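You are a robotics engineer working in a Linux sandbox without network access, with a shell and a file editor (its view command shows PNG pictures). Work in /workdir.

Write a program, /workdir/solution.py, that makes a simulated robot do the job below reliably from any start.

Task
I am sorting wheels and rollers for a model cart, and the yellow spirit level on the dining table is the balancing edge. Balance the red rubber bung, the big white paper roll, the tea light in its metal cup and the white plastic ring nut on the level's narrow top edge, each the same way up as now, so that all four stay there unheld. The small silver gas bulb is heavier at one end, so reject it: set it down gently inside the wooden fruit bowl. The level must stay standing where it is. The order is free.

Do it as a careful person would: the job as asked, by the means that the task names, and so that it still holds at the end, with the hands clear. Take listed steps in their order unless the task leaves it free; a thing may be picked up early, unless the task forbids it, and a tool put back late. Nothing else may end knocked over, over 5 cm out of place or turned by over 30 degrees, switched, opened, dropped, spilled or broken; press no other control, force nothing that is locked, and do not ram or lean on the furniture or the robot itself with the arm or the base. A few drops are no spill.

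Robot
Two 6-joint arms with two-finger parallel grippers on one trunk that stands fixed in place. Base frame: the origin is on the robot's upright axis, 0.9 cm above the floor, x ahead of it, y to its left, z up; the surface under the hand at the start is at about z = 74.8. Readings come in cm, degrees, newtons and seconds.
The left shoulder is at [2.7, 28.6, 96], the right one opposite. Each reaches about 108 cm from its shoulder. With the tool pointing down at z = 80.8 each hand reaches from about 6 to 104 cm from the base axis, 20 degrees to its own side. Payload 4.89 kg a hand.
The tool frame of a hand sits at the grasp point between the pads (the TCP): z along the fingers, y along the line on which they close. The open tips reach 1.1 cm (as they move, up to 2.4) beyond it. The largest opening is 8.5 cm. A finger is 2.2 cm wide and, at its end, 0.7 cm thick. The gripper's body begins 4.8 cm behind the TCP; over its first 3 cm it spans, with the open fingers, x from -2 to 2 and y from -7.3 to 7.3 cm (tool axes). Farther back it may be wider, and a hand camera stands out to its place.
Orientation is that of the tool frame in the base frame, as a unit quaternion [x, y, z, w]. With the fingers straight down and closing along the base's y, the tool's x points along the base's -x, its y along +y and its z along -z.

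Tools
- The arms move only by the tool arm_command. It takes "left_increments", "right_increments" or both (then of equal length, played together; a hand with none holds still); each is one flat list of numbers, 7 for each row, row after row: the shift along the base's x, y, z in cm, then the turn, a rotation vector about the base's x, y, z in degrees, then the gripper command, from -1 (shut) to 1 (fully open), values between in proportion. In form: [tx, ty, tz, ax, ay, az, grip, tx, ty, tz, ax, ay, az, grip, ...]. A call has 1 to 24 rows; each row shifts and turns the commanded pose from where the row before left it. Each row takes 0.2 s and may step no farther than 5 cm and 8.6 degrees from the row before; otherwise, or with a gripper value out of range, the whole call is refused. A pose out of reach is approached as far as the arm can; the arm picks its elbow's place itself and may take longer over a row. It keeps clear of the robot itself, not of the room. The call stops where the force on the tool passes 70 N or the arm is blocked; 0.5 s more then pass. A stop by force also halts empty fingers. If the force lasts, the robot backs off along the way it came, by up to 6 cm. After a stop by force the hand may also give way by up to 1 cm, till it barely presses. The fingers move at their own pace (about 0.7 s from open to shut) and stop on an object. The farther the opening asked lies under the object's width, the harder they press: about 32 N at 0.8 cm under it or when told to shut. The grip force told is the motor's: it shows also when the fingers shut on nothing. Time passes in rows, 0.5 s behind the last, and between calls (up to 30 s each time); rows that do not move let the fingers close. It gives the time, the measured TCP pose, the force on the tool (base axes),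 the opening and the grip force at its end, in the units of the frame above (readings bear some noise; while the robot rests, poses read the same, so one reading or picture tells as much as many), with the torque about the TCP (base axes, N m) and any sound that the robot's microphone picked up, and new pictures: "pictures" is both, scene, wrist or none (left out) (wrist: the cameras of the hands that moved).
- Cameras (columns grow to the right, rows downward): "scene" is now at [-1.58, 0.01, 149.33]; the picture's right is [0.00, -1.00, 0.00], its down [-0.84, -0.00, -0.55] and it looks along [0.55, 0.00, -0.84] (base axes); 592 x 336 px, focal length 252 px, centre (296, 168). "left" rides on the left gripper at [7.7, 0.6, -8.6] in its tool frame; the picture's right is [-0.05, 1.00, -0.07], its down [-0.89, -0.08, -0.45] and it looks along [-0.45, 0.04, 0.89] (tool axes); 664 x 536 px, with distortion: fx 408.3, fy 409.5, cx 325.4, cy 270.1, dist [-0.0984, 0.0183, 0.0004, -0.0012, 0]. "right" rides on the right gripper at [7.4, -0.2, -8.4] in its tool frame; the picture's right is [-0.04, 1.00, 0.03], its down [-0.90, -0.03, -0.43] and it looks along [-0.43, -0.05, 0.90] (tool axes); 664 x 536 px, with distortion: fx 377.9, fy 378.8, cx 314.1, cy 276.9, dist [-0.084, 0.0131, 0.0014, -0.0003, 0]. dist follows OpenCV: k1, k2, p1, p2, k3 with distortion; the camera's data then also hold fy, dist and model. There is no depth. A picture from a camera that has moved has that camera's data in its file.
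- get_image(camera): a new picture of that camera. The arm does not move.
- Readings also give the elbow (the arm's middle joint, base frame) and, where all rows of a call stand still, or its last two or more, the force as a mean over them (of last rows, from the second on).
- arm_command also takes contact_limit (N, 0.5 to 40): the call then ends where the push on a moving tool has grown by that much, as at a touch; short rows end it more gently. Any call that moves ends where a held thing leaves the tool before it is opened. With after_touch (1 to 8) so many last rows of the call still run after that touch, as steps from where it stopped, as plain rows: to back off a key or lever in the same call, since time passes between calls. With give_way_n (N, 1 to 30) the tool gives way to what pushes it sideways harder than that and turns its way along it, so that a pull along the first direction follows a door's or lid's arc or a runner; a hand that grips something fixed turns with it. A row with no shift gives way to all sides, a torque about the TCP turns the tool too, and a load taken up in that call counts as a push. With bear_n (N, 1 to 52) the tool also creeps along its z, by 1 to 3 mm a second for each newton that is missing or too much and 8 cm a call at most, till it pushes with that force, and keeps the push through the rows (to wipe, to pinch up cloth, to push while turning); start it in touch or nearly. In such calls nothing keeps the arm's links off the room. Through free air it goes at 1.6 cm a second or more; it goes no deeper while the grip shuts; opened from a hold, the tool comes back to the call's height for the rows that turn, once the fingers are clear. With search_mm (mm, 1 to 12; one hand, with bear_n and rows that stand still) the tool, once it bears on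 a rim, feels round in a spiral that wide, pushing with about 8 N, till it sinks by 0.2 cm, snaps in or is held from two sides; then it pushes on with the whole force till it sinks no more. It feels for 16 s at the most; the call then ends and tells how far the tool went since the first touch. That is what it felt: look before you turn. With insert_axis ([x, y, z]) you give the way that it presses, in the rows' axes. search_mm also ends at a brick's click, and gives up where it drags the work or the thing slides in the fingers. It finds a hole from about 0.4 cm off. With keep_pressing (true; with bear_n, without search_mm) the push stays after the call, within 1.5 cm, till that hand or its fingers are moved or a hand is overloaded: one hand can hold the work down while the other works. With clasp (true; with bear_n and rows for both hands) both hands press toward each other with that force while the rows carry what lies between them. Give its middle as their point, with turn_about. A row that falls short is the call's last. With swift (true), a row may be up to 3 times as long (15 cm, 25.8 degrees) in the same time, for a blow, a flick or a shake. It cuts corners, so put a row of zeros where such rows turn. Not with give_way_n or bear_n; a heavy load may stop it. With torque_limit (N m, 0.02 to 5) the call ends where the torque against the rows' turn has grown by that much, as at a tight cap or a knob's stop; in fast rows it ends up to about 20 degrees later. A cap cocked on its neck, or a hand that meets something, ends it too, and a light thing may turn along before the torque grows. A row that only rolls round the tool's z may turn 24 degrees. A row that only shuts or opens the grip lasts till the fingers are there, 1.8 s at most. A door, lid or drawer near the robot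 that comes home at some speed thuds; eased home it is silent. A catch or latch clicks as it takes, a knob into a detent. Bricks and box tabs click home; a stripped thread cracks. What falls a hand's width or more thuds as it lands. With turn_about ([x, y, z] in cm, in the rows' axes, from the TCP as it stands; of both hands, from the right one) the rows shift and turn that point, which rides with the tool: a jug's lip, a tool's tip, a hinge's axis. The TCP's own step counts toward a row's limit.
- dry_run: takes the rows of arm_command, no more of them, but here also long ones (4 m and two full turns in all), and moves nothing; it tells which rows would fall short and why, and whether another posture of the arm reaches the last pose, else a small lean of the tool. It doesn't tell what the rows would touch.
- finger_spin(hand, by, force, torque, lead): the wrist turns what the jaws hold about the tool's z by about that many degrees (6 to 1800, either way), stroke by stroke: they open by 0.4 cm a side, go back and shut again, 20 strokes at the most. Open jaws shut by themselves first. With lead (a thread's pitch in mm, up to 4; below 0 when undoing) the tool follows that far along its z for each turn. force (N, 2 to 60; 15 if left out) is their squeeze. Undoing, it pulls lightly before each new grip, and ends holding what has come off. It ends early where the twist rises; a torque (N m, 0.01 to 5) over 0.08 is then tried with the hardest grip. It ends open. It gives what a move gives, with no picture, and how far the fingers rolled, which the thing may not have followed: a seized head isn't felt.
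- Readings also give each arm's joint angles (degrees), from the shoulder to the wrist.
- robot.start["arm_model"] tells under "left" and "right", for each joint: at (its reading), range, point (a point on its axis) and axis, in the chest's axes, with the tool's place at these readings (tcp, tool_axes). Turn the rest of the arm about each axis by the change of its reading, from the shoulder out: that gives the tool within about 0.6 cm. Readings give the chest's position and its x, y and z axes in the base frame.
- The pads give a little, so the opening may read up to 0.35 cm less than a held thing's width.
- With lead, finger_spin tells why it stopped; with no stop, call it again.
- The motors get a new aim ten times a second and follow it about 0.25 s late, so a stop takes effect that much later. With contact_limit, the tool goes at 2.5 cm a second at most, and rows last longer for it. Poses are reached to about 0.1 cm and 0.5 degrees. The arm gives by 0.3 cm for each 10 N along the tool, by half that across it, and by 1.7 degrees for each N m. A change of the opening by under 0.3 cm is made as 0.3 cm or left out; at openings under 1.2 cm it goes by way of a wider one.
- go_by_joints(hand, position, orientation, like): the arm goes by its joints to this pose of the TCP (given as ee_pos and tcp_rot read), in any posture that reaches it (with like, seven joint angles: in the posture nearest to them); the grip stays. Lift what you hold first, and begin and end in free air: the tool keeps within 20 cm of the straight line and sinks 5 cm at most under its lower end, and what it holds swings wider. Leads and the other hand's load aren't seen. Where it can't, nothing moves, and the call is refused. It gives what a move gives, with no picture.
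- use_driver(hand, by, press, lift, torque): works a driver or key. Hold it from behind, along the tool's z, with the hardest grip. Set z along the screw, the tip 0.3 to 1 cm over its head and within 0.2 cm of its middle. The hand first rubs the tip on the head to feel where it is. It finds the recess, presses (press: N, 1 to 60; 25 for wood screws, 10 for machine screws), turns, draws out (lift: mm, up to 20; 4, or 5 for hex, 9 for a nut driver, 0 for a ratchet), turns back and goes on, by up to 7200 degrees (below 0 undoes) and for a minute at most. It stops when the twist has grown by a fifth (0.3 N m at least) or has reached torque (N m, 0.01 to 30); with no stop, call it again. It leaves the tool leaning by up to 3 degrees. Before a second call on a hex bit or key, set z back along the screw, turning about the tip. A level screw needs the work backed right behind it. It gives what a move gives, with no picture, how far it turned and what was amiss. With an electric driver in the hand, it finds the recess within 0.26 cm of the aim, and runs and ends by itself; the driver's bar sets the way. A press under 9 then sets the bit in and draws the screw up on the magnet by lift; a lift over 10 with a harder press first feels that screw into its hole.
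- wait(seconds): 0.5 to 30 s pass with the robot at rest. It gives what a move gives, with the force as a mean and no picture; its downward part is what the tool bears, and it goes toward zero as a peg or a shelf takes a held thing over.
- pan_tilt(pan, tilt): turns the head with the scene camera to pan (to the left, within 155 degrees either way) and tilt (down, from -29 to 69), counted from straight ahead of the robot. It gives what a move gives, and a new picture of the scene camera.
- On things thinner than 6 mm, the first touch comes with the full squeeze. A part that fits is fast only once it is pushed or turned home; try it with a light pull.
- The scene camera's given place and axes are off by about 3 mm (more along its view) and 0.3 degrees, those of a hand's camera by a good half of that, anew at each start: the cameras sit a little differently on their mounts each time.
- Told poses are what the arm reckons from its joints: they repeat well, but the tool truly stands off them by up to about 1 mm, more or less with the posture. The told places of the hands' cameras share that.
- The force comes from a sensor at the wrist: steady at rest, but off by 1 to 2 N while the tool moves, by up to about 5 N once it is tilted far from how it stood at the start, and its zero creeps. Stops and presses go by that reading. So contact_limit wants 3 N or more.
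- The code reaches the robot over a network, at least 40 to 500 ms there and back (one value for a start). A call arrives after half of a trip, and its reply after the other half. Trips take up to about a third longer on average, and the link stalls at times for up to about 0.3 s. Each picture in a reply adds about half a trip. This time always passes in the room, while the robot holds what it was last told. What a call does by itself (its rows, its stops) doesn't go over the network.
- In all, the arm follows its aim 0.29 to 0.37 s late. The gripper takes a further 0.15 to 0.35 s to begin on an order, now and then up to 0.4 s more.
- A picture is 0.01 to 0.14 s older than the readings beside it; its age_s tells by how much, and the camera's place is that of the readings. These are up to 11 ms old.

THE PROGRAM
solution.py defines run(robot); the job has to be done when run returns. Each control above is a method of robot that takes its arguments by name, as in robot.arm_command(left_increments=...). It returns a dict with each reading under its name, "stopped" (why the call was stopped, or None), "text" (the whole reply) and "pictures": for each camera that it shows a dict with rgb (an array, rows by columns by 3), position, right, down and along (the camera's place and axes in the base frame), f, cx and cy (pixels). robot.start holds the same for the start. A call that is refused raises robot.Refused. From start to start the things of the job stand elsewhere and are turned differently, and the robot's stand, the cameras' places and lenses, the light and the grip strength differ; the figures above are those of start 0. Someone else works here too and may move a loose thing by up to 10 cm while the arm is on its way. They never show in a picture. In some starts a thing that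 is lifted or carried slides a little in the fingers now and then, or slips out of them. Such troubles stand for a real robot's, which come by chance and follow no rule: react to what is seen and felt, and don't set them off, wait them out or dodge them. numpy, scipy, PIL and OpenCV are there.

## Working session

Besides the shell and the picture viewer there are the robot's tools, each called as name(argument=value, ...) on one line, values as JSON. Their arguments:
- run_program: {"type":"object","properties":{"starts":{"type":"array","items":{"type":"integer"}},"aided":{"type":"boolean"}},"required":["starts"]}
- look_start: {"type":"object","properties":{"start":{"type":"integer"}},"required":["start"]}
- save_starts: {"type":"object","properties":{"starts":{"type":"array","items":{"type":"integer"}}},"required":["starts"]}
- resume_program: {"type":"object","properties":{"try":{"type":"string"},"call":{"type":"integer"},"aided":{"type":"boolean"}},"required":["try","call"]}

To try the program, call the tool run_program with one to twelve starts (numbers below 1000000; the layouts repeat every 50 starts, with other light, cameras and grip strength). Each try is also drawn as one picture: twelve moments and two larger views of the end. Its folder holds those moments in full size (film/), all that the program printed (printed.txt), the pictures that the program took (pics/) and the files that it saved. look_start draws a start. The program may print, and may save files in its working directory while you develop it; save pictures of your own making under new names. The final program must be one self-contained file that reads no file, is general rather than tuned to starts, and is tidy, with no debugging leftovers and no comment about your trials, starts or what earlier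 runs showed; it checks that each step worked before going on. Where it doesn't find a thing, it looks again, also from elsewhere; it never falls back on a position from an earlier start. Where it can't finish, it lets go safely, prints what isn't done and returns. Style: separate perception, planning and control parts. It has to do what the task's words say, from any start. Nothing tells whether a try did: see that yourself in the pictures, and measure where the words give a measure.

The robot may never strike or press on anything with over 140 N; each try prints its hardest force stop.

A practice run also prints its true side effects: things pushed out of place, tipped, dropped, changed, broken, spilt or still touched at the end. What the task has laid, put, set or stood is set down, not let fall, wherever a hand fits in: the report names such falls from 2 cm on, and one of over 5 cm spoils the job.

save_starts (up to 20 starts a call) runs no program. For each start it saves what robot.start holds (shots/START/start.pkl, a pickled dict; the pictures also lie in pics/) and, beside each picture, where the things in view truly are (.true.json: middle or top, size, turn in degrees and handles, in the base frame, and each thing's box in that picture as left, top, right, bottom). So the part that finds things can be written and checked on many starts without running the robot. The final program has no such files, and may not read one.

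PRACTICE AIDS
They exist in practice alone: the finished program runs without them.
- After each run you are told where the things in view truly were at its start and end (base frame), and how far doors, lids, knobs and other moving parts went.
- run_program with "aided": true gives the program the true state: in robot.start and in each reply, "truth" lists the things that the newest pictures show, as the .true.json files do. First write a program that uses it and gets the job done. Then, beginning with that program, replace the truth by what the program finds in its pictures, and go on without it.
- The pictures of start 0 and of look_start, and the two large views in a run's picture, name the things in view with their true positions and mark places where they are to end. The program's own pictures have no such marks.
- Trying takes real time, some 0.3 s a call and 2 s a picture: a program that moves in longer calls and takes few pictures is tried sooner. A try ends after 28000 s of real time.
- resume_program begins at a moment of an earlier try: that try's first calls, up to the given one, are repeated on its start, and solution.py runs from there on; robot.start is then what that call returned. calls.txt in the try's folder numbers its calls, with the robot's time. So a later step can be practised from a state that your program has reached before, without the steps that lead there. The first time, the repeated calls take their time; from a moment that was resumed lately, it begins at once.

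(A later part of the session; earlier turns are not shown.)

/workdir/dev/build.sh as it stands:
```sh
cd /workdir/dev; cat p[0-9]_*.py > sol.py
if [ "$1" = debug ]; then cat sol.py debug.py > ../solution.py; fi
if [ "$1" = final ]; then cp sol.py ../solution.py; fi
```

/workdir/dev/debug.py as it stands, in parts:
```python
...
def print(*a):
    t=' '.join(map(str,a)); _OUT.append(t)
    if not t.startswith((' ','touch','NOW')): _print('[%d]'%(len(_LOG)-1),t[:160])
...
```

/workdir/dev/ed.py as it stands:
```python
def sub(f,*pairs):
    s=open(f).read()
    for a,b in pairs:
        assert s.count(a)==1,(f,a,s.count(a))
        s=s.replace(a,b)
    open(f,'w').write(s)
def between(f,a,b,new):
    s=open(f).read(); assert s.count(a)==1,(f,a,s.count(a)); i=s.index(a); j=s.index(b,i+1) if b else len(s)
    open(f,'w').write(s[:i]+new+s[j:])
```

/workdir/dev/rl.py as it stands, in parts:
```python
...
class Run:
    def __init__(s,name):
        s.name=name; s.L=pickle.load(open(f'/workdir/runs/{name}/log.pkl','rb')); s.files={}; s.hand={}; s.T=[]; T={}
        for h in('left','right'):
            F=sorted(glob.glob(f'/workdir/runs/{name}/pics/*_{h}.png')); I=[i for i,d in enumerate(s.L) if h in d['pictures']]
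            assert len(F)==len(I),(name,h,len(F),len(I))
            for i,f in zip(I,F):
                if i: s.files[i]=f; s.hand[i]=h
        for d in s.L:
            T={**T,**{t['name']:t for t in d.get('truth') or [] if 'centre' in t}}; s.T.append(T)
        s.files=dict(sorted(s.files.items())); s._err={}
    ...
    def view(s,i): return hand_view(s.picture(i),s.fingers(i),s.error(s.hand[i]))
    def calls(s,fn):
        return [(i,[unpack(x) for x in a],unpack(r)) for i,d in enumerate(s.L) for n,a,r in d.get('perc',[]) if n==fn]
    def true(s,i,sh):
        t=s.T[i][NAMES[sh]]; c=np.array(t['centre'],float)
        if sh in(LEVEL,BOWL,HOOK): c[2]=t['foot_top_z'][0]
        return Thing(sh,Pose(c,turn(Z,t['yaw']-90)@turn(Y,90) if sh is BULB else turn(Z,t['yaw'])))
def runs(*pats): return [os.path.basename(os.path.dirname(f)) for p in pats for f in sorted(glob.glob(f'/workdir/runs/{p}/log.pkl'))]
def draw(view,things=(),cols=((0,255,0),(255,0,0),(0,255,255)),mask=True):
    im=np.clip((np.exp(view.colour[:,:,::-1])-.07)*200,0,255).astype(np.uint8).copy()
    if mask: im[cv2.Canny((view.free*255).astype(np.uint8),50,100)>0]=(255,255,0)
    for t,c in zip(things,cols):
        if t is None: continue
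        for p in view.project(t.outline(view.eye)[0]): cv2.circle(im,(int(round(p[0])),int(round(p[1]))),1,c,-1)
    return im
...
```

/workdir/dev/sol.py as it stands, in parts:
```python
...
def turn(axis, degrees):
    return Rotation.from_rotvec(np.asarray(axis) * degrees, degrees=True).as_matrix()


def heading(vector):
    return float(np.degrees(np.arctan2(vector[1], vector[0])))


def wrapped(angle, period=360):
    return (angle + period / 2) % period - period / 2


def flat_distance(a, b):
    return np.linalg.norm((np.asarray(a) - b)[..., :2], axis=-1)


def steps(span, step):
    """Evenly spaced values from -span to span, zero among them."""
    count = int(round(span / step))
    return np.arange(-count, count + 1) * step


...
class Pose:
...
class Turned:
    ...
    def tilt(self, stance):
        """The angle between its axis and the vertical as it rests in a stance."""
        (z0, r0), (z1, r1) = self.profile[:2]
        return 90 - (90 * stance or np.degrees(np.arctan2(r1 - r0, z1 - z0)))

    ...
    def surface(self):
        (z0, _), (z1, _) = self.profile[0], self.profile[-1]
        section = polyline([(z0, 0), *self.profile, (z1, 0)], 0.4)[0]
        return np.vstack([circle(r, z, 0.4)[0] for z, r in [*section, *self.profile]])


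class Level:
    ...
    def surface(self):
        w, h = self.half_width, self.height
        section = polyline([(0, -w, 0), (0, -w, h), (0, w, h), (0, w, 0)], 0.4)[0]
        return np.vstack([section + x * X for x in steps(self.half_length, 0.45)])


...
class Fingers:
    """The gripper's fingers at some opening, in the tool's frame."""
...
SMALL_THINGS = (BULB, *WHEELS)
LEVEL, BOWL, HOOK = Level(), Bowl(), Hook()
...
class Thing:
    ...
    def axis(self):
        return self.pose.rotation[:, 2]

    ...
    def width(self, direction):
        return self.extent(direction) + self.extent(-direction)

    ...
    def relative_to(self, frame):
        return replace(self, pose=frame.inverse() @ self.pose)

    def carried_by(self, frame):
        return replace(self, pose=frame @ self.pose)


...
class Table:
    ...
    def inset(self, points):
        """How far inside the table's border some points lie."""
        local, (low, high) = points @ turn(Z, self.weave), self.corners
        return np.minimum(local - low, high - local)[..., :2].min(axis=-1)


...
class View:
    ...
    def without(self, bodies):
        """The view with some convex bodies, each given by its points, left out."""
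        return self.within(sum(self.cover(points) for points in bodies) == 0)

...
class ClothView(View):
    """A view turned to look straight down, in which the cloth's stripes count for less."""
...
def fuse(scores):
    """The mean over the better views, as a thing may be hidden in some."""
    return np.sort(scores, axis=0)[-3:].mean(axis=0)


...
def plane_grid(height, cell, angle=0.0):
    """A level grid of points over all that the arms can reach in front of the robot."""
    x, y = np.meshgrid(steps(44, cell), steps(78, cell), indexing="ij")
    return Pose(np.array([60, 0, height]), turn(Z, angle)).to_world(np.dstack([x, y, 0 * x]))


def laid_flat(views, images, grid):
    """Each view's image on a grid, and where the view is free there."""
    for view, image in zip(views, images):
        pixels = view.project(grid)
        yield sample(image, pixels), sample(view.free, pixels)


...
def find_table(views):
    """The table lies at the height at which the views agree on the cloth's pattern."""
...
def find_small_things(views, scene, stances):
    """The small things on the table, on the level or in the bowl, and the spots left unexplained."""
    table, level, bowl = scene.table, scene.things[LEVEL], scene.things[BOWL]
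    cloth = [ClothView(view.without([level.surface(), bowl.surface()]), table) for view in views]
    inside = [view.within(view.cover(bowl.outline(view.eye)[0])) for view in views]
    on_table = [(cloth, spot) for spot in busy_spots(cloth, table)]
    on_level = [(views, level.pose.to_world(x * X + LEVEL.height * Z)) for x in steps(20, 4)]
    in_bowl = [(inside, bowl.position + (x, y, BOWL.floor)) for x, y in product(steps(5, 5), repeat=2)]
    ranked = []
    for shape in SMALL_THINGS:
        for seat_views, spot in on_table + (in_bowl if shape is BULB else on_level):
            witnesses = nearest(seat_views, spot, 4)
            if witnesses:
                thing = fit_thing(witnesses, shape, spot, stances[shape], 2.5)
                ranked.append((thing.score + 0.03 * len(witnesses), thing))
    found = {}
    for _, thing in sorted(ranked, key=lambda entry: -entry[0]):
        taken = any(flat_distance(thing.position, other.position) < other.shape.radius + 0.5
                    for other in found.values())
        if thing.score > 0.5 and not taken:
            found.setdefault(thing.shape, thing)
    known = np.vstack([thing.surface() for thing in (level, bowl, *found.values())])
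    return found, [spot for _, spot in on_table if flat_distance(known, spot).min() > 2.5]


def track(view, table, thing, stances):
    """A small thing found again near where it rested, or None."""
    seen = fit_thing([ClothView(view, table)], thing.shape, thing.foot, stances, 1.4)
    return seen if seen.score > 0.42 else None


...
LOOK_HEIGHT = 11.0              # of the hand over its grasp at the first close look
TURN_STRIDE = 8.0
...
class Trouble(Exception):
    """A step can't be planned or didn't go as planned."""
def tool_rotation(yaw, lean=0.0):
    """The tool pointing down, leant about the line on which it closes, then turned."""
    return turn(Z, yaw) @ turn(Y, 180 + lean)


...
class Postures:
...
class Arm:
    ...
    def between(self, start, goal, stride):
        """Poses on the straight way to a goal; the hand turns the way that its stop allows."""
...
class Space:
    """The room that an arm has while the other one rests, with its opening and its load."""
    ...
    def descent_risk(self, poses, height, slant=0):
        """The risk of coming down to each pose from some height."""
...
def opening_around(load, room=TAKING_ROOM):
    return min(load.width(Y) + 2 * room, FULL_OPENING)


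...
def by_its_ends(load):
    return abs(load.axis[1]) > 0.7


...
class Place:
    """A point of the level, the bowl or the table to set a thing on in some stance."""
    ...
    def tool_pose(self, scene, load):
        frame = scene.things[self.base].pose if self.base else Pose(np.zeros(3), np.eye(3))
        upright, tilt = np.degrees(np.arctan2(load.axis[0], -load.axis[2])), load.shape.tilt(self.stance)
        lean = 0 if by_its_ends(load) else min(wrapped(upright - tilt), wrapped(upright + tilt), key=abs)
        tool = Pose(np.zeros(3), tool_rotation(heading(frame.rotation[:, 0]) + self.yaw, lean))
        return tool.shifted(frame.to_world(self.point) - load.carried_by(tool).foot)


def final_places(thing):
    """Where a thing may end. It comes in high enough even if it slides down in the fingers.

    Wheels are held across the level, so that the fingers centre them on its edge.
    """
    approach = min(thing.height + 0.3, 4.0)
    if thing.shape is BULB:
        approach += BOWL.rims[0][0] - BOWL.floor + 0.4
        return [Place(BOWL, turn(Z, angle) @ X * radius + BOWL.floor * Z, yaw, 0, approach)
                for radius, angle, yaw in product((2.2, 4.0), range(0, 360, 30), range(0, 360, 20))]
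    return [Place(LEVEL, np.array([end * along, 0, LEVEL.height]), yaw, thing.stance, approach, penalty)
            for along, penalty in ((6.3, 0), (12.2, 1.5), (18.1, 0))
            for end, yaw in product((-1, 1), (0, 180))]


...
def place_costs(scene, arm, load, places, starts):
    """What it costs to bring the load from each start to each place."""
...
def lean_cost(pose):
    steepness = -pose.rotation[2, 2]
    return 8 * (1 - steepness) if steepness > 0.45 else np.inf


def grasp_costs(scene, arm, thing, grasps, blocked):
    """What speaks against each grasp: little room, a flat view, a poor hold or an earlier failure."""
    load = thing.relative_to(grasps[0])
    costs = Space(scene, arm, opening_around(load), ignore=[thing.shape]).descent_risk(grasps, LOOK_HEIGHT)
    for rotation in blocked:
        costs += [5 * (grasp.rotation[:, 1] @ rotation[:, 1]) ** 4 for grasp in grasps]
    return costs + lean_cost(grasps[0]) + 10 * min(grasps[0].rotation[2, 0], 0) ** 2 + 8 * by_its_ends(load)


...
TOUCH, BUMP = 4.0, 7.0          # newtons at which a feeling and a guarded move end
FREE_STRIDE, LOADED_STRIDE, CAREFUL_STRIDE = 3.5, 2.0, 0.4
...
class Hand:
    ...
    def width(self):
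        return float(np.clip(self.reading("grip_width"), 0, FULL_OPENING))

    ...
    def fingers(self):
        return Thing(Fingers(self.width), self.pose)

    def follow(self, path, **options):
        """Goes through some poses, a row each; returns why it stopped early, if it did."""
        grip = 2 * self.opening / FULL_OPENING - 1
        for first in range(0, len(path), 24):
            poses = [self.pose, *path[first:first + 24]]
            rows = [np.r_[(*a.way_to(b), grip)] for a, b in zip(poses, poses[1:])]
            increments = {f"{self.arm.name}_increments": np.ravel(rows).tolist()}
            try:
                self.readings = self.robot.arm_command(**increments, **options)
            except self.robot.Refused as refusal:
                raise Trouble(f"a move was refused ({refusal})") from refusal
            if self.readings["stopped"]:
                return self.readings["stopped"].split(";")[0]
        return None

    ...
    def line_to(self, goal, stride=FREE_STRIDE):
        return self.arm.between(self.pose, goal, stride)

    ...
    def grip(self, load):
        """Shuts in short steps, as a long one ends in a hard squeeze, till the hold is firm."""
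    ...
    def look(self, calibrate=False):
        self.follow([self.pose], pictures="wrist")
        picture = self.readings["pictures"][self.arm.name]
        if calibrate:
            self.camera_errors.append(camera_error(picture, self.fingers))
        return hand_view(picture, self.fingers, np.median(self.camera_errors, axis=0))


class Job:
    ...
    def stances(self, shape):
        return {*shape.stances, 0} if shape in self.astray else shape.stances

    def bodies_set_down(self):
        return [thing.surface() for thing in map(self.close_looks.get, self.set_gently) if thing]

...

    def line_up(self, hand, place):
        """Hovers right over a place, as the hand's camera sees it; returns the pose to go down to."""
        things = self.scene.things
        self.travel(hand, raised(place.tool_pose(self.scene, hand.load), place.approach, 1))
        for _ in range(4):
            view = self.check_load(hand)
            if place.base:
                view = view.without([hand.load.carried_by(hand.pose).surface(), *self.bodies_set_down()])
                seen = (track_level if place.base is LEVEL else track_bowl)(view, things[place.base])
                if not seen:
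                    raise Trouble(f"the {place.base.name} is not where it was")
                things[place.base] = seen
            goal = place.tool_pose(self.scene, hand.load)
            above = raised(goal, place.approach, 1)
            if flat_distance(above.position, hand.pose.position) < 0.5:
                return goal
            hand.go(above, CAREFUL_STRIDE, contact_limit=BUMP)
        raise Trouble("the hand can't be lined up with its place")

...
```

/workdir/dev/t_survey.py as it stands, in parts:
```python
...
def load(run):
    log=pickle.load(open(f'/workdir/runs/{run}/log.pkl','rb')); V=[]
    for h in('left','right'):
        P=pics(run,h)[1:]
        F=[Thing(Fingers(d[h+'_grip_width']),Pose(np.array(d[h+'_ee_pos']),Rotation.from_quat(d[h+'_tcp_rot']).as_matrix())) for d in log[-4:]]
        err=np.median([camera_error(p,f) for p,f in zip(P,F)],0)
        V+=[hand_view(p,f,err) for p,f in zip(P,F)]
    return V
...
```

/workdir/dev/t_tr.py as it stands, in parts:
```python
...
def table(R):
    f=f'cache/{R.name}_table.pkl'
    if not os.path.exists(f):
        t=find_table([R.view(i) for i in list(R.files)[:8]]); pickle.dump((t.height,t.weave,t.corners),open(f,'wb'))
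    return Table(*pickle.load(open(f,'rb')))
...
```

View /workdir/runs/017_start30/film.png

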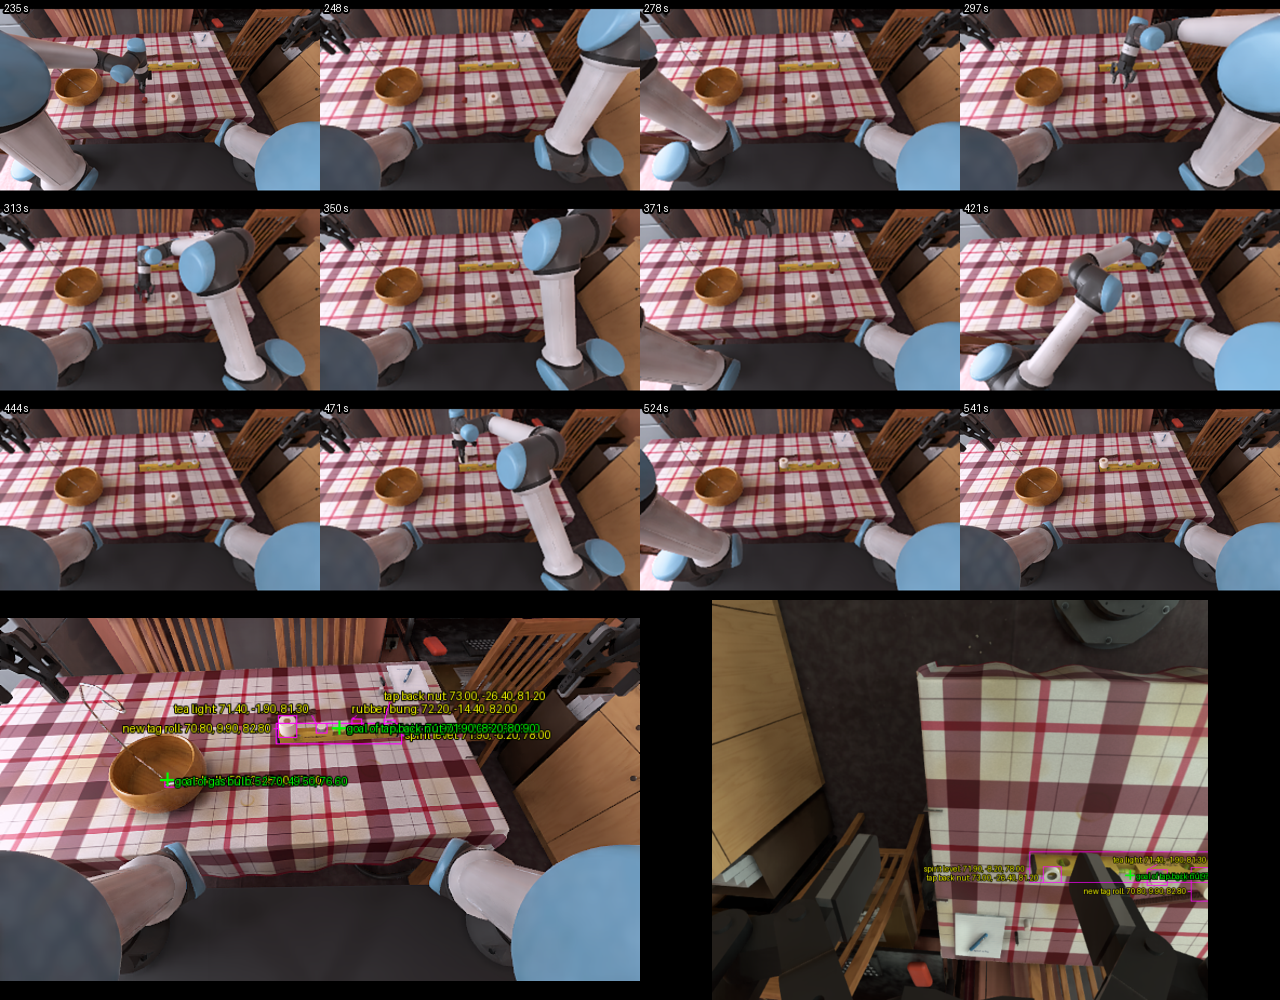

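```bash
cd /workdir/dev; for k in track_level track_bowl find_level find_bowl find_hook "track_load.*bung" "track_load.*nut" "track_load.*light" "track_load.*roll" "track_load.*bulb"; do echo "$k: $(grep -h "$k" /workdir/runs/01[4-7]*/out.txt | grep ' sc' | sed 's/.* sc\([0-9.]*\).*/\1/' | sort -n | head -12 | tr '\n' ' ')"; done; grep -c "track_load: None" /workdir/runs/015*/out.txt | tr '\n' ' '
cat > t_rank.py <<'E'
from rl import *
import sol
def one(name):
    R=Run(name); I=list(R.files)[:8]; views=[R.view(i) for i in I]; table=find_table(views); i=I[-1]
    level,bowl=R.true(i,LEVEL),R.true(i,BOWL)
    cloth=[ClothView(v.without([level.surface(),bowl.surface()]),table) for v in views]
    grid = plane_grid(table.height + 1, 0.25)
    flats = laid_flat(cloth, (view.oddness for view in cloth), grid)
    busy = fuse([cv2.GaussianBlur(oddness * free, (0, 0), 5) for oddness, free in flats])
    peaks = (busy == ndimage.maximum_filter(busy, 15)) & (busy > 0.3) & (table.inset(grid) > 0)
    o=np.argsort(-busy[peaks]); P=grid[peaks][o]; B=busy[peaks][o]; s=''
    for sh in SMALL_THINGS:
        d=flat_distance(P,R.true(i,sh).position); k=np.flatnonzero(d<2.6)
        s+=' %2d/%.2f'%(k[0],B[k[0]]) if len(k) else ' MISS %.1f'%d.min()
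    return name+s+' n=%d >.4:%d >.5:%d'%(len(P),(B>.4).sum(),(B>.5).sum())
if __name__=='__main__':
    from multiprocessing import Pool
    print('\n'.join(Pool(2).map(one,runs(*sys.argv[1:]))))
E
time python t_rank.py '013*' '014*' '015*'
```

```text
track_level: 0.60 0.60 0.64 0.71 0.73 0.73 0.74 0.75 0.75 0.76 0.77 0.78 
track_bowl: 0.83 0.86 0.88 0.88 0.90 0.90 0.91 0.91 0.91 0.92 0.92 0.92 
find_level: 0.75 0.75 0.75 0.76 0.77 0.78 0.78 0.78 0.79 0.79 0.79 0.80 
find_bowl: 0.83 0.84 0.84 0.84 0.84 0.84 0.84 0.85 0.87 0.87 0.88 0.88 
find_hook: 0.66 0.66 0.66 0.66 0.66 0.67 0.67 0.67 0.67 0.68 0.68 0.69 
track_load.*bung: 0.44 0.47 0.47 0.48 0.48 0.48 0.49 0.49 0.51 0.52 0.53 0.54 
track_load.*nut: 0.62 0.66 0.66 0.66 0.69 0.70 0.71 0.71 0.72 0.72 0.73 0.73 
track_load.*light: 0.56 0.57 0.58 0.59 0.61 0.61 0.61 0.62 0.63 0.63 0.64 0.64 
track_load.*roll: 0.54 0.58 0.59 0.59 0.59 0.59 0.63 0.63 0.64 0.64 0.65 0.65 
track_load.*bulb: 0.46 0.46 0.47 0.49 0.51 0.52 0.54 0.54 0.54 0.54 0.54 0.54 
/workdir/runs/015_start30/out.txt:1 /workdir/runs/015_start35/out.txt:0 /workdir/runs/015_start55/out.txt:0 /workdir/runs/015_start57/out.txt:2 /workdir/runs/015_start58/out.txt:0 /workdir/runs/015_start59/out.txt:1 /workdir/runs/015_start60/out.txt:0 /workdir/runs/015_start61/out.txt:0 /workdir/runs/015_start62/out.txt:0 /workdir/runs/015_start63/out.txt:0 /workdir/runs/015_start67/out.txt:1 /workdir/runs/015_start69/out.txt:0 013_start23  1/0.92  0/0.95  3/0.83  6/0.78  2/0.88 n=19 >.4:14 >.5:13
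013_start24  1/0.93  0/0.96  4/0.77  3/0.88  2/0.90 n=23 >.4:17 >.5:11
013_start25  1/0.89  0/0.95  6/0.79  3/0.87  4/0.85 n=29 >.4:19 >.5:13
013_start26  1/0.94  0/0.96  5/0.79  4/0.83  3/0.88 n=31 >.4:17 >.5:14
013_start28  1/0.92  0/0.97  4/0.85  5/0.85  3/0.89 n=25 >.4:15 >.5:14
013_start29  1/0.93  0/0.96  5/0.78  3/0.82  2/0.91 n=30 >.4:20 >.5:14
013_start31  0/0.94  1/0.94  7/0.79  6/0.81 MISS 2.9 n=27 >.4:20 >.5:14
013_start32  1/0.92  0/0.93  5/0.83  2/0.88  3/0.88 n=17 >.4:12 >.5:10
013_start33  1/0.91  0/0.96  5/0.81  4/0.86  3/0.89 n=27 >.4:16 >.5:13
013_start34  1/0.90  0/0.93  5/0.77  2/0.89 MISS 2.9 n=43 >.4:28 >.5:18
014_start27  1/0.93  0/0.96  5/0.75  4/0.80  3/0.90 n=25 >.4:19 >.5:14
014_start30  1/0.94  0/0.95  6/0.82  7/0.79  2/0.92 n=27 >.4:16 >.5:12
014_start35  0/0.90  3/0.86  6/0.81  2/0.87  5/0.83 n=22 >.4:13 >.5:11
014_start36  1/0.93  0/0.97  7/0.81  3/0.89  2/0.90 n=39 >.4:21 >.5:14
014_start37  0/0.94  7/0.64  5/0.79  2/0.87  3/0.84 n=19 >.4:13 >.5:11
014_start50  0/0.90  7/0.64  5/0.80  1/0.89  2/0.88 n=23 >.4:19 >.5:12
014_start51  1/0.94  0/0.96  5/0.84  2/0.91  3/0.85 n=28 >.4:21 >.5:14
014_start52  4/0.86  0/0.91  5/0.83  1/0.88  6/0.82 n=24 >.4:16 >.5:13
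014_start53  1/0.90  0/0.96  5/0.74  4/0.86  3/0.89 n=18 >.4:12 >.5:11
014_start54  1/0.91  0/0.95  5/0.82  2/0.90  3/0.86 n=20 >.4:14 >.5:11
014_start55  0/0.91  7/0.68  5/0.77  4/0.82  1/0.90 n=25 >.4:20 >.5:14
014_start56  1/0.94  0/0.95  6/0.81  5/0.81  3/0.86 n=29 >.4:16 >.5:15
015_start30  1/0.95  0/0.95  6/0.82  7/0.79  2/0.91 n=26 >.4:15 >.5:12
015_start35  0/0.90  5/0.82  6/0.81  1/0.87  4/0.83 n=23 >.4:14 >.5:12
015_start55  0/0.91  7/0.68  5/0.77  4/0.82  1/0.90 n=24 >.4:20 >.5:13
015_start57  1/0.92  0/0.96  7/0.80  4/0.88  6/0.86 n=25 >.4:15 >.5:12
015_start58  1/0.91  0/0.91  5/0.73  2/0.88  3/0.88 n=23 >.4:17 >.5:8
015_start59  4/0.89  0/0.93  6/0.79  2/0.90  3/0.90 n=26 >.4:19 >.5:14
015_start60  0/0.95  1/0.91  5/0.83  3/0.88  2/0.90 n=29 >.4:20 >.5:11
015_start61  1/0.93  0/0.93  5/0.79  2/0.86  3/0.86 n=28 >.4:18 >.5:12
015_start62  3/0.85  0/0.94  4/0.85  2/0.87  1/0.87 n=22 >.4:17 >.5:12
015_start63  1/0.93  0/0.96  3/0.85  2/0.88  4/0.85 n=28 >.4:20 >.5:11
015_start67  2/0.88  0/0.96  6/0.84  1/0.90  5/0.87 n=31 >.4:20 >.5:15
015_start69  1/0.94  0/0.95  5/0.78  4/0.84  3/0.88 n=19 >.4:16 >.5:11
real	0m26.791s
user	0m46.669s
sys	0m1.210s
```

```bash
cd /workdir/dev; grep "track_level" /workdir/runs/01[4-7]*/out.txt | grep 'sc0.6\|sc0.7[0-3]'; cat > z.py <<'E'
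from rl import *
ims=[]
for name in runs('014*','015*','016*','017*'):
    R=Run(name) if name[:3] not in('016','017') else None
    if R is None:
        continue
    for i,a,r in R.calls('track_level'):
        if r is None or r.score<0.735:
            v=R.view(i); ims.append(cv2.resize(draw(v,[r,R.true(i,LEVEL)],mask=False),None,fx=.7,fy=.7))
cv2.imwrite('/tmp/a.png',grid(ims,3))
E
python z.py; ls /workdir/runs/016_start30/pics | tr '\n' ' '
```

```text
/workdir/runs/014_start30/out.txt:  [196] track_level: spirit level e[-0.07 -0.02  0.  ] a0.1 sc0.71 tilt 0/0 (0.0s)
/workdir/runs/014_start36/out.txt:  [91] track_level: spirit level e[-0.06 -0.07 -0.35] a0.2 sc0.73 tilt 0/0 (0.0s)
/workdir/runs/014_start50/out.txt:  [105] track_level: spirit level e[ 0.04 -0.16  0.  ] a0.1 sc0.73 tilt 0/0 (0.0s)
/workdir/runs/014_start56/out.txt:  [129] track_level: spirit level e[0.3  0.16 0.1 ] a-0.9 sc0.64 tilt 0/0 (0.0s)
/workdir/runs/016_start30/out.txt:  [55] track_level: spirit level e[-0.01  0.06  0.05] a0.1 sc0.60 tilt 0/0 (0.0s)
/workdir/runs/017_start30/out.txt:  [39] track_level: spirit level e[-0.01  0.06  0.  ] a0.1 sc0.60 tilt 0/0 (0.0s)
148_right.json 148_right.png 150_right.json 150_right.png 153_right.json 153_right.png 155_right.json 155_right.png 158_left.json 158_left.png 160_left.json 160_left.png 163_left.json 163_left.png 165_left.json 165_left.png 168_left.json 168_left.png 171_left.json 171_left.png 174_left.json 174_left.png 176_left.json 176_left.png 187_left.json 187_left.png 189_left.json 189_left.png 194_left.json 194_left.png 196_left.json 196_left.png 198_left.json 198_left.png 206_left.json 206_left.png 208_left.json 208_left.png 213_left.json 213_left.png 216_right.json 216_right.png 218_right.json 218_right.png 220_right.json 220_right.png 223_right.json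 223_right.png 226_left.json 226_left.png 228_left.json 228_left.png 230_left.json 230_left.png 232_left.json 232_left.png 236_left.json 236_left.png 238_left.json 238_left.png 240_left.json 240_left.png 243_left.json 243_left.png 253_left.json 253_left.png 255_left.json 255_left.png 260_left.json 260_left.png 263_right.json 263_right.png 265_right.json 265_right.png 267_right.json 267_right.png 269_right.json 269_right.png 273_left.json 273_left.png 275_left.json 275_left.png 277_left.json 277_left.png 279_left.json 279_left.png 282_left.json 282_left.png 284_left.json 284_left.png 
```

```bash
cd /workdir/dev; python - <<'E'
from ed import *
sub('rl.py',("            assert len(F)==len(I)","            if len(F)<len(I): I=I[1:]\n            assert len(F)==len(I)"))
sub('z.py',(" if name[:3] not in('016','017') else None",""))
E
python z.py
```

```text
(no output)
```

View /tmp/a.png

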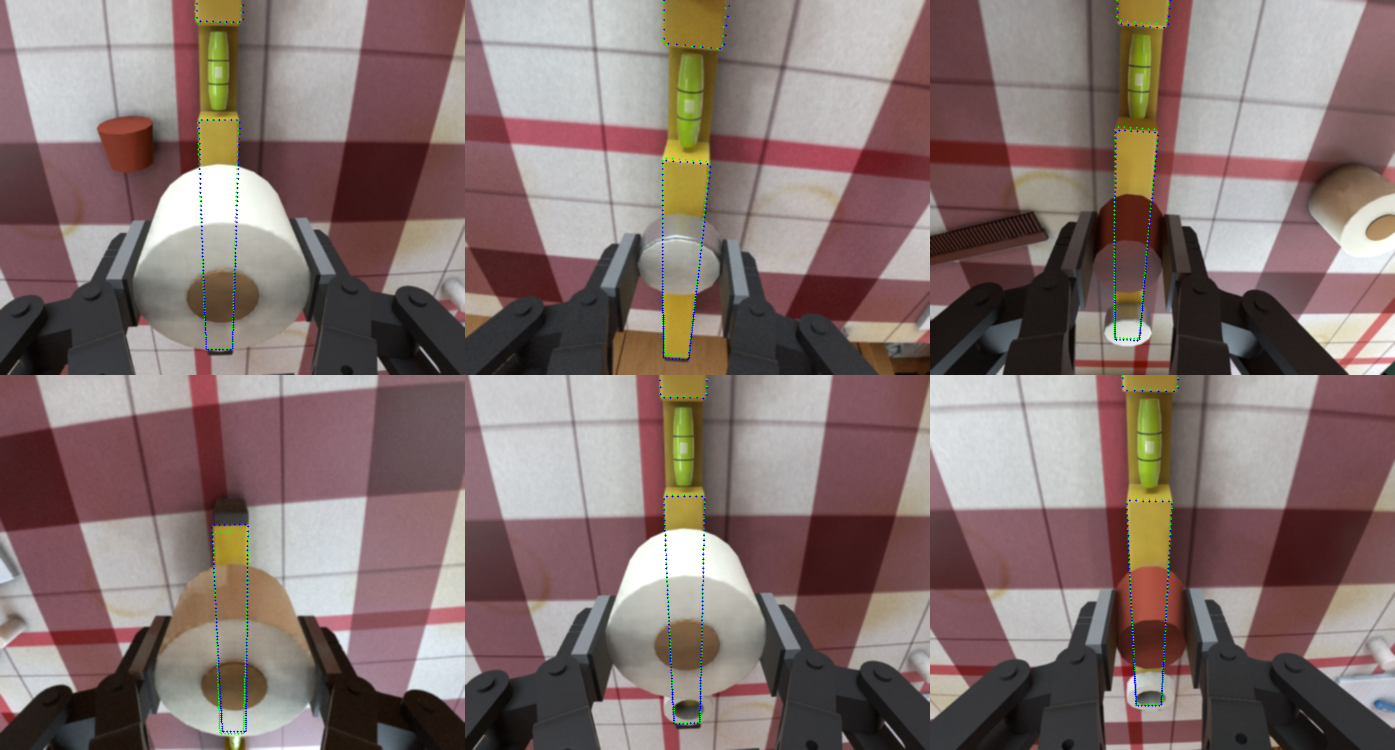

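```bash
cd /workdir/dev; python - <<'E'
from ed import *
sub('p5_plan.py',
("""    return [Place(LEVEL, np.array([end * along, 0, LEVEL.height]), yaw, thing.stance, approach, penalty)
            for along, penalty in ((6.3, 0), (12.2, 1.5), (18.1, 0))
            for end, yaw in product((-1, 1), (0, 180))]
""","""    hidden = max(thing.shape.radius - 2, 0)     # seen from beyond its end, behind a wide load
    seats = {-18.1: hidden, -12.2: 1.5, -6.3: 0, 6.3: 0, 12.2: 1.5, 18.1: 0}
    return [Place(LEVEL, turn(Z, yaw) @ (x, 0, LEVEL.height), yaw, thing.stance, approach, penalty)
            for x, penalty in seats.items() for yaw in (0, 180)]
"""))
sub('p3_find.py',("stances[shape], 2.5)","stances[shape], 2.8)"),("for _, spot in on_table if","for _, spot in on_table[:12] if"))
E
sh build.sh debug; awk 'length>100 {print FILENAME":"FNR": "length": "$0}' p[0-9]_*.py; python -m pyflakes sol.py; python --version
```

```text
p3_find.py:46: 102:         flat = np.array([flat for flat, _ in laid_flat(views, patterns, plane_grid(height, 0.6, 25))])
p3_find.py:181: 101:     """The small things on the table, on the level or in the bowl, and the spots left unexplained."""
p3_find.py:187: 103:     in_bowl = [(inside, bowl.position + (x, y, BOWL.floor)) for x, y in product(steps(5, 5), repeat=2)]
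p5_plan.py:51: 101:         swing = np.arctan2(y, x) + self.side * np.arcsin(np.minimum(self.offset / np.hypot(x, y), 1))
p5_plan.py:60: 102:         roll = np.arctan2((np.cross(link, tool_x) * tool_z).sum(axis=1), -(link * tool_x).sum(axis=1))
p5_plan.py:63: 101:         joints = np.stack([top, wrist + inward, wrist, elbow, elbow + inward, base + inward], axis=1)
p5_plan.py:79: 111:         count = int(max(np.linalg.norm(shift) / stride, (abs(twist) + np.linalg.norm(lean)) / TURN_STRIDE)) + 1
p5_plan.py:106: 101:                           (cKDTree(scene.things[HOOK].surface()), 1.0), (cKDTree(other_arm[0]), 7.0)]
p5_plan.py:215: 103:     return Pose(middle + (depth - Fingers(thing.width(rotation[:, 1])).tip) * rotation[:, 2], rotation)
p5_plan.py:245: 105:         upright, tilt = np.degrees(np.arctan2(load.axis[0], -load.axis[2])), load.shape.tilt(self.stance)
p5_plan.py:246: 105:         lean = 0 if by_its_ends(load) else min(wrapped(upright - tilt), wrapped(upright + tilt), key=abs)
p5_plan.py:272: 107:     room = np.minimum(cKDTree(np.vstack(others + scene.clutter)).query(spots)[0], scene.table.inset(spots))
p5_plan.py:300: 102:     """What speaks against each grasp: little room, a flat view, a poor hold or an earlier failure."""
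p5_plan.py:302: 107:     costs = Space(scene, arm, opening_around(load), ignore=[thing.shape]).descent_risk(grasps, LOOK_HEIGHT)
p5_plan.py:305: 108:     return costs + lean_cost(grasps[0]) + 10 * min(grasps[0].rotation[2, 0], 0) ** 2 + 8 * by_its_ends(load)
p5_plan.py:322: 106:             costs = costs[:, None] + place_costs(scene, arm, thing.relative_to(grasps[0]), places, grasps)
p6_control.py:251: 105:         seen = self.close_looks[shape] = track(hand.look(), self.scene.table, thing, self.stances(shape))
p6_control.py:297: 102:         """Hovers right over a place, as the hand's camera sees it; returns the pose to go down to."""
p6_control.py:303: 105:                 view = view.without([hand.load.carried_by(hand.pose).surface(), *self.bodies_set_down()])
p6_control.py:304: 101:                 seen = (track_level if place.base is LEVEL else track_bowl)(view, things[place.base])
p6_control.py:316: 102:         """Lowers the held thing till its base bears it; a fragile one slides up in its light grip."""
p6_control.py:319: 102:         touched = hand.follow(hand.line_to(near, CAREFUL_STRIDE) + hand.arm.between(near, below, 0.1),
p6_control.py:331: 103:         thing = self.scene.things[shape] = hand.load.carried_by(place.tool_pose(self.scene, hand.load))
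Python 3.13.15
python3.13: No module named pyflakes
```

```bash
cd /workdir/dev; python - <<'E'
from ed import *
sub('p3_find.py',
("""        flat = np.array([flat for flat, _ in laid_flat(views, patterns, plane_grid(height, 0.6, 25))])
""","""        plane = plane_grid(height, 0.6, 25)
        flat = np.array([flat for flat, _ in laid_flat(views, patterns, plane)])
"""),
('"""The small things on the table, on the level or in the bowl, and the spots left unexplained."""',
 '"""The small things on the table, on the level or in the bowl, and unexplained spots."""'),
("""(x, y, BOWL.floor)) for x, y in product(steps(5, 5), repeat=2)]""","""(x, y, BOWL.floor))
               for x, y in product(steps(5, 5), repeat=2)]"""))
sub('p5_plan.py',
("""        swing = np.arctan2(y, x) + self.side * np.arcsin(np.minimum(self.offset / np.hypot(x, y), 1))
""","""        aside = np.arcsin(np.minimum(self.offset / np.hypot(x, y), 1))
        swing = np.arctan2(y, x) + self.side * aside
"""),
("""        roll = np.arctan2((np.cross(link, tool_x) * tool_z).sum(axis=1), -(link * tool_x).sum(axis=1))
""","""        roll = np.arctan2((np.cross(link, tool_x) * tool_z).sum(axis=1),
                          -(link * tool_x).sum(axis=1))
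"""),
("""        joints = np.stack([top, wrist + inward, wrist, elbow, elbow + inward, base + inward], axis=1)
        return Postures(joints, np.degrees(swing + roll), slack)
""","""        joints = [top, wrist + inward, wrist, elbow, elbow + inward, base + inward]
        return Postures(np.stack(joints, axis=1), np.degrees(swing + roll), slack)
"""),
("""        count = int(max(np.linalg.norm(shift) / stride, (abs(twist) + np.linalg.norm(lean)) / TURN_STRIDE)) + 1
""","""        angle = abs(twist) + np.linalg.norm(lean)
        count = int(max(np.linalg.norm(shift) / stride, angle / TURN_STRIDE)) + 1
"""),
("""1.0), (cKDTree(other_arm[0]), 7.0)]""","""1.0),
                          (cKDTree(other_arm[0]), 7.0)]"""),
("""    return Pose(middle + (depth - Fingers(thing.width(rotation[:, 1])).tip) * rotation[:, 2], rotation)
""","""    fingers = Fingers(thing.width(rotation[:, 1]))
    return Pose(middle + (depth - fingers.tip) * rotation[:, 2], rotation)
"""),
("""        upright, tilt = np.degrees(np.arctan2(load.axis[0], -load.axis[2])), load.shape.tilt(self.stance)
        lean = 0 if by_its_ends(load) else min(wrapped(upright - tilt), wrapped(upright + tilt), key=abs)
        tool = Pose(np.zeros(3), tool_rotation(heading(frame.rotation[:, 0]) + self.yaw, lean))
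""","""        upright = np.degrees(np.arctan2(load.axis[0], -load.axis[2]))
        leans = [wrapped(upright + way * load.shape.tilt(self.stance)) for way in (-1, 1)]
        lean = 0 if by_its_ends(load) else min(leans, key=abs)
        tool = Pose(np.zeros(3), tool_rotation(heading(frame.rotation[:, 0]) + self.yaw, lean))
"""),
("""    room = np.minimum(cKDTree(np.vstack(others + scene.clutter)).query(spots)[0], scene.table.inset(spots))
""","""    gaps, _ = cKDTree(np.vstack(others + scene.clutter)).query(spots)
    room = np.minimum(gaps, scene.table.inset(spots))
"""),
('"""What speaks against each grasp: little room, a flat view, a poor hold or an earlier failure."""',
 '"""What speaks against each grasp: little room, a flat view, a poor hold, a blocked way."""'),
("""    costs = Space(scene, arm, opening_around(load), ignore=[thing.shape]).descent_risk(grasps, LOOK_HEIGHT)
""","""    space = Space(scene, arm, opening_around(load), ignore=[thing.shape])
    costs = space.descent_risk(grasps, LOOK_HEIGHT)
"""),
("""    return costs + lean_cost(grasps[0]) + 10 * min(grasps[0].rotation[2, 0], 0) ** 2 + 8 * by_its_ends(load)
""","""    flat_view = min(grasps[0].rotation[2, 0], 0) ** 2
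    return costs + lean_cost(grasps[0]) + 10 * flat_view + 8 * by_its_ends(load)
"""),
("""            costs = costs[:, None] + place_costs(scene, arm, thing.relative_to(grasps[0]), places, grasps)
""","""            load = thing.relative_to(grasps[0])
            costs = costs[:, None] + place_costs(scene, arm, load, places, grasps)
"""))
sub('p6_control.py',
("""        seen = self.close_looks[shape] = track(hand.look(), self.scene.table, thing, self.stances(shape))
""","""        seen = track(hand.look(), self.scene.table, thing, self.stances(shape))
        self.close_looks[shape] = seen
"""),
("""    def line_up(self, hand, place):
        \"\"\"Hovers right over a place, as the hand's camera sees it; returns the pose to go down to.\"\"\"
        things = self.scene.things
""","""    def find_base_again(self, hand, view, base):
        view = view.without([hand.load.carried_by(hand.pose).surface(), *self.bodies_set_down()])
        seen = (track_level if base is LEVEL else track_bowl)(view, self.scene.things[base])
        if not seen:
            raise Trouble(f"the {base.name} is not where it was")
        self.scene.things[base] = seen

    def line_up(self, hand, place):
        \"\"\"Hovers right over a place, as the hand's camera sees it; returns the pose below.\"\"\"
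"""),
("""                view = view.without([hand.load.carried_by(hand.pose).surface(), *self.bodies_set_down()])
                seen = (track_level if place.base is LEVEL else track_bowl)(view, things[place.base])
                if not seen:
                    raise Trouble(f"the {place.base.name} is not where it was")
                things[place.base] = seen
""","""                self.find_base_again(hand, view, place.base)
"""),
("a fragile one slides up in its light grip.","a fragile one then slides up in the grip."),
("Lowers the held thing till its base bears it;","Lowers the load till its base bears it;"),
("""        touched = hand.follow(hand.line_to(near, CAREFUL_STRIDE) + hand.arm.between(near, below, 0.1),
                              contact_limit=TOUCH)
""","""        path = hand.line_to(near, CAREFUL_STRIDE) + hand.arm.between(near, below, 0.1)
        touched = hand.follow(path, contact_limit=TOUCH)
"""),
("""        thing = self.scene.things[shape] = hand.load.carried_by(place.tool_pose(self.scene, hand.load))
""","""        thing = hand.load.carried_by(place.tool_pose(self.scene, hand.load))
        self.scene.things[shape] = thing
"""),
("zip(poses, poses[1:])","pairwise(poses)"))
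E
sh build.sh debug; awk 'length>100 {print FILENAME":"FNR": "length": "$0}' p[0-9]_*.py
python - <<'E'
import ast,collections,re
s=open('/workdir/dev/sol.py').read(); t=ast.parse(s)
names=collections.Counter(re.findall(r'[A-Za-z_]\w*',re.sub(r'""".*?"""|#.*?\n','',s,flags=re.S)))
d=[n.name for n in ast.walk(t) if isinstance(n,(ast.FunctionDef,ast.ClassDef))]+[n.id for n in ast.walk(t) if isinstance(n,ast.Name) and isinstance(n.ctx,ast.Store)]+[a.asname or a.name for n in ast.walk(t) if isinstance(n,(ast.Import,ast.ImportFrom)) for a in n.names]+[n.attr for n in ast.walk(t) if isinstance(n,ast.Attribute) and isinstance(n.ctx,ast.Store)]
print('used once:',[x for x in set(d) if names[x]<2])
for f in ast.walk(t):
    if isinstance(f,ast.FunctionDef):
        st={n.id for n in ast.walk(f) if isinstance(n,ast.Name) and isinstance(n.ctx,ast.Store)}|{a.arg for a in f.args.args}
        ld={n.id for n in ast.walk(f) if isinstance(n,ast.Name) and isinstance(n.ctx,ast.Load)}
        if st-ld-{'_','self'}: print(f.name,st-ld-{'_','self'})
E
python t_plan.py | grep -c 'NOPL\|!!!'
```

```text
used once: ['run', '__matmul__', 'cost']
outline {'eye'}
outline {'eye'}
0
```

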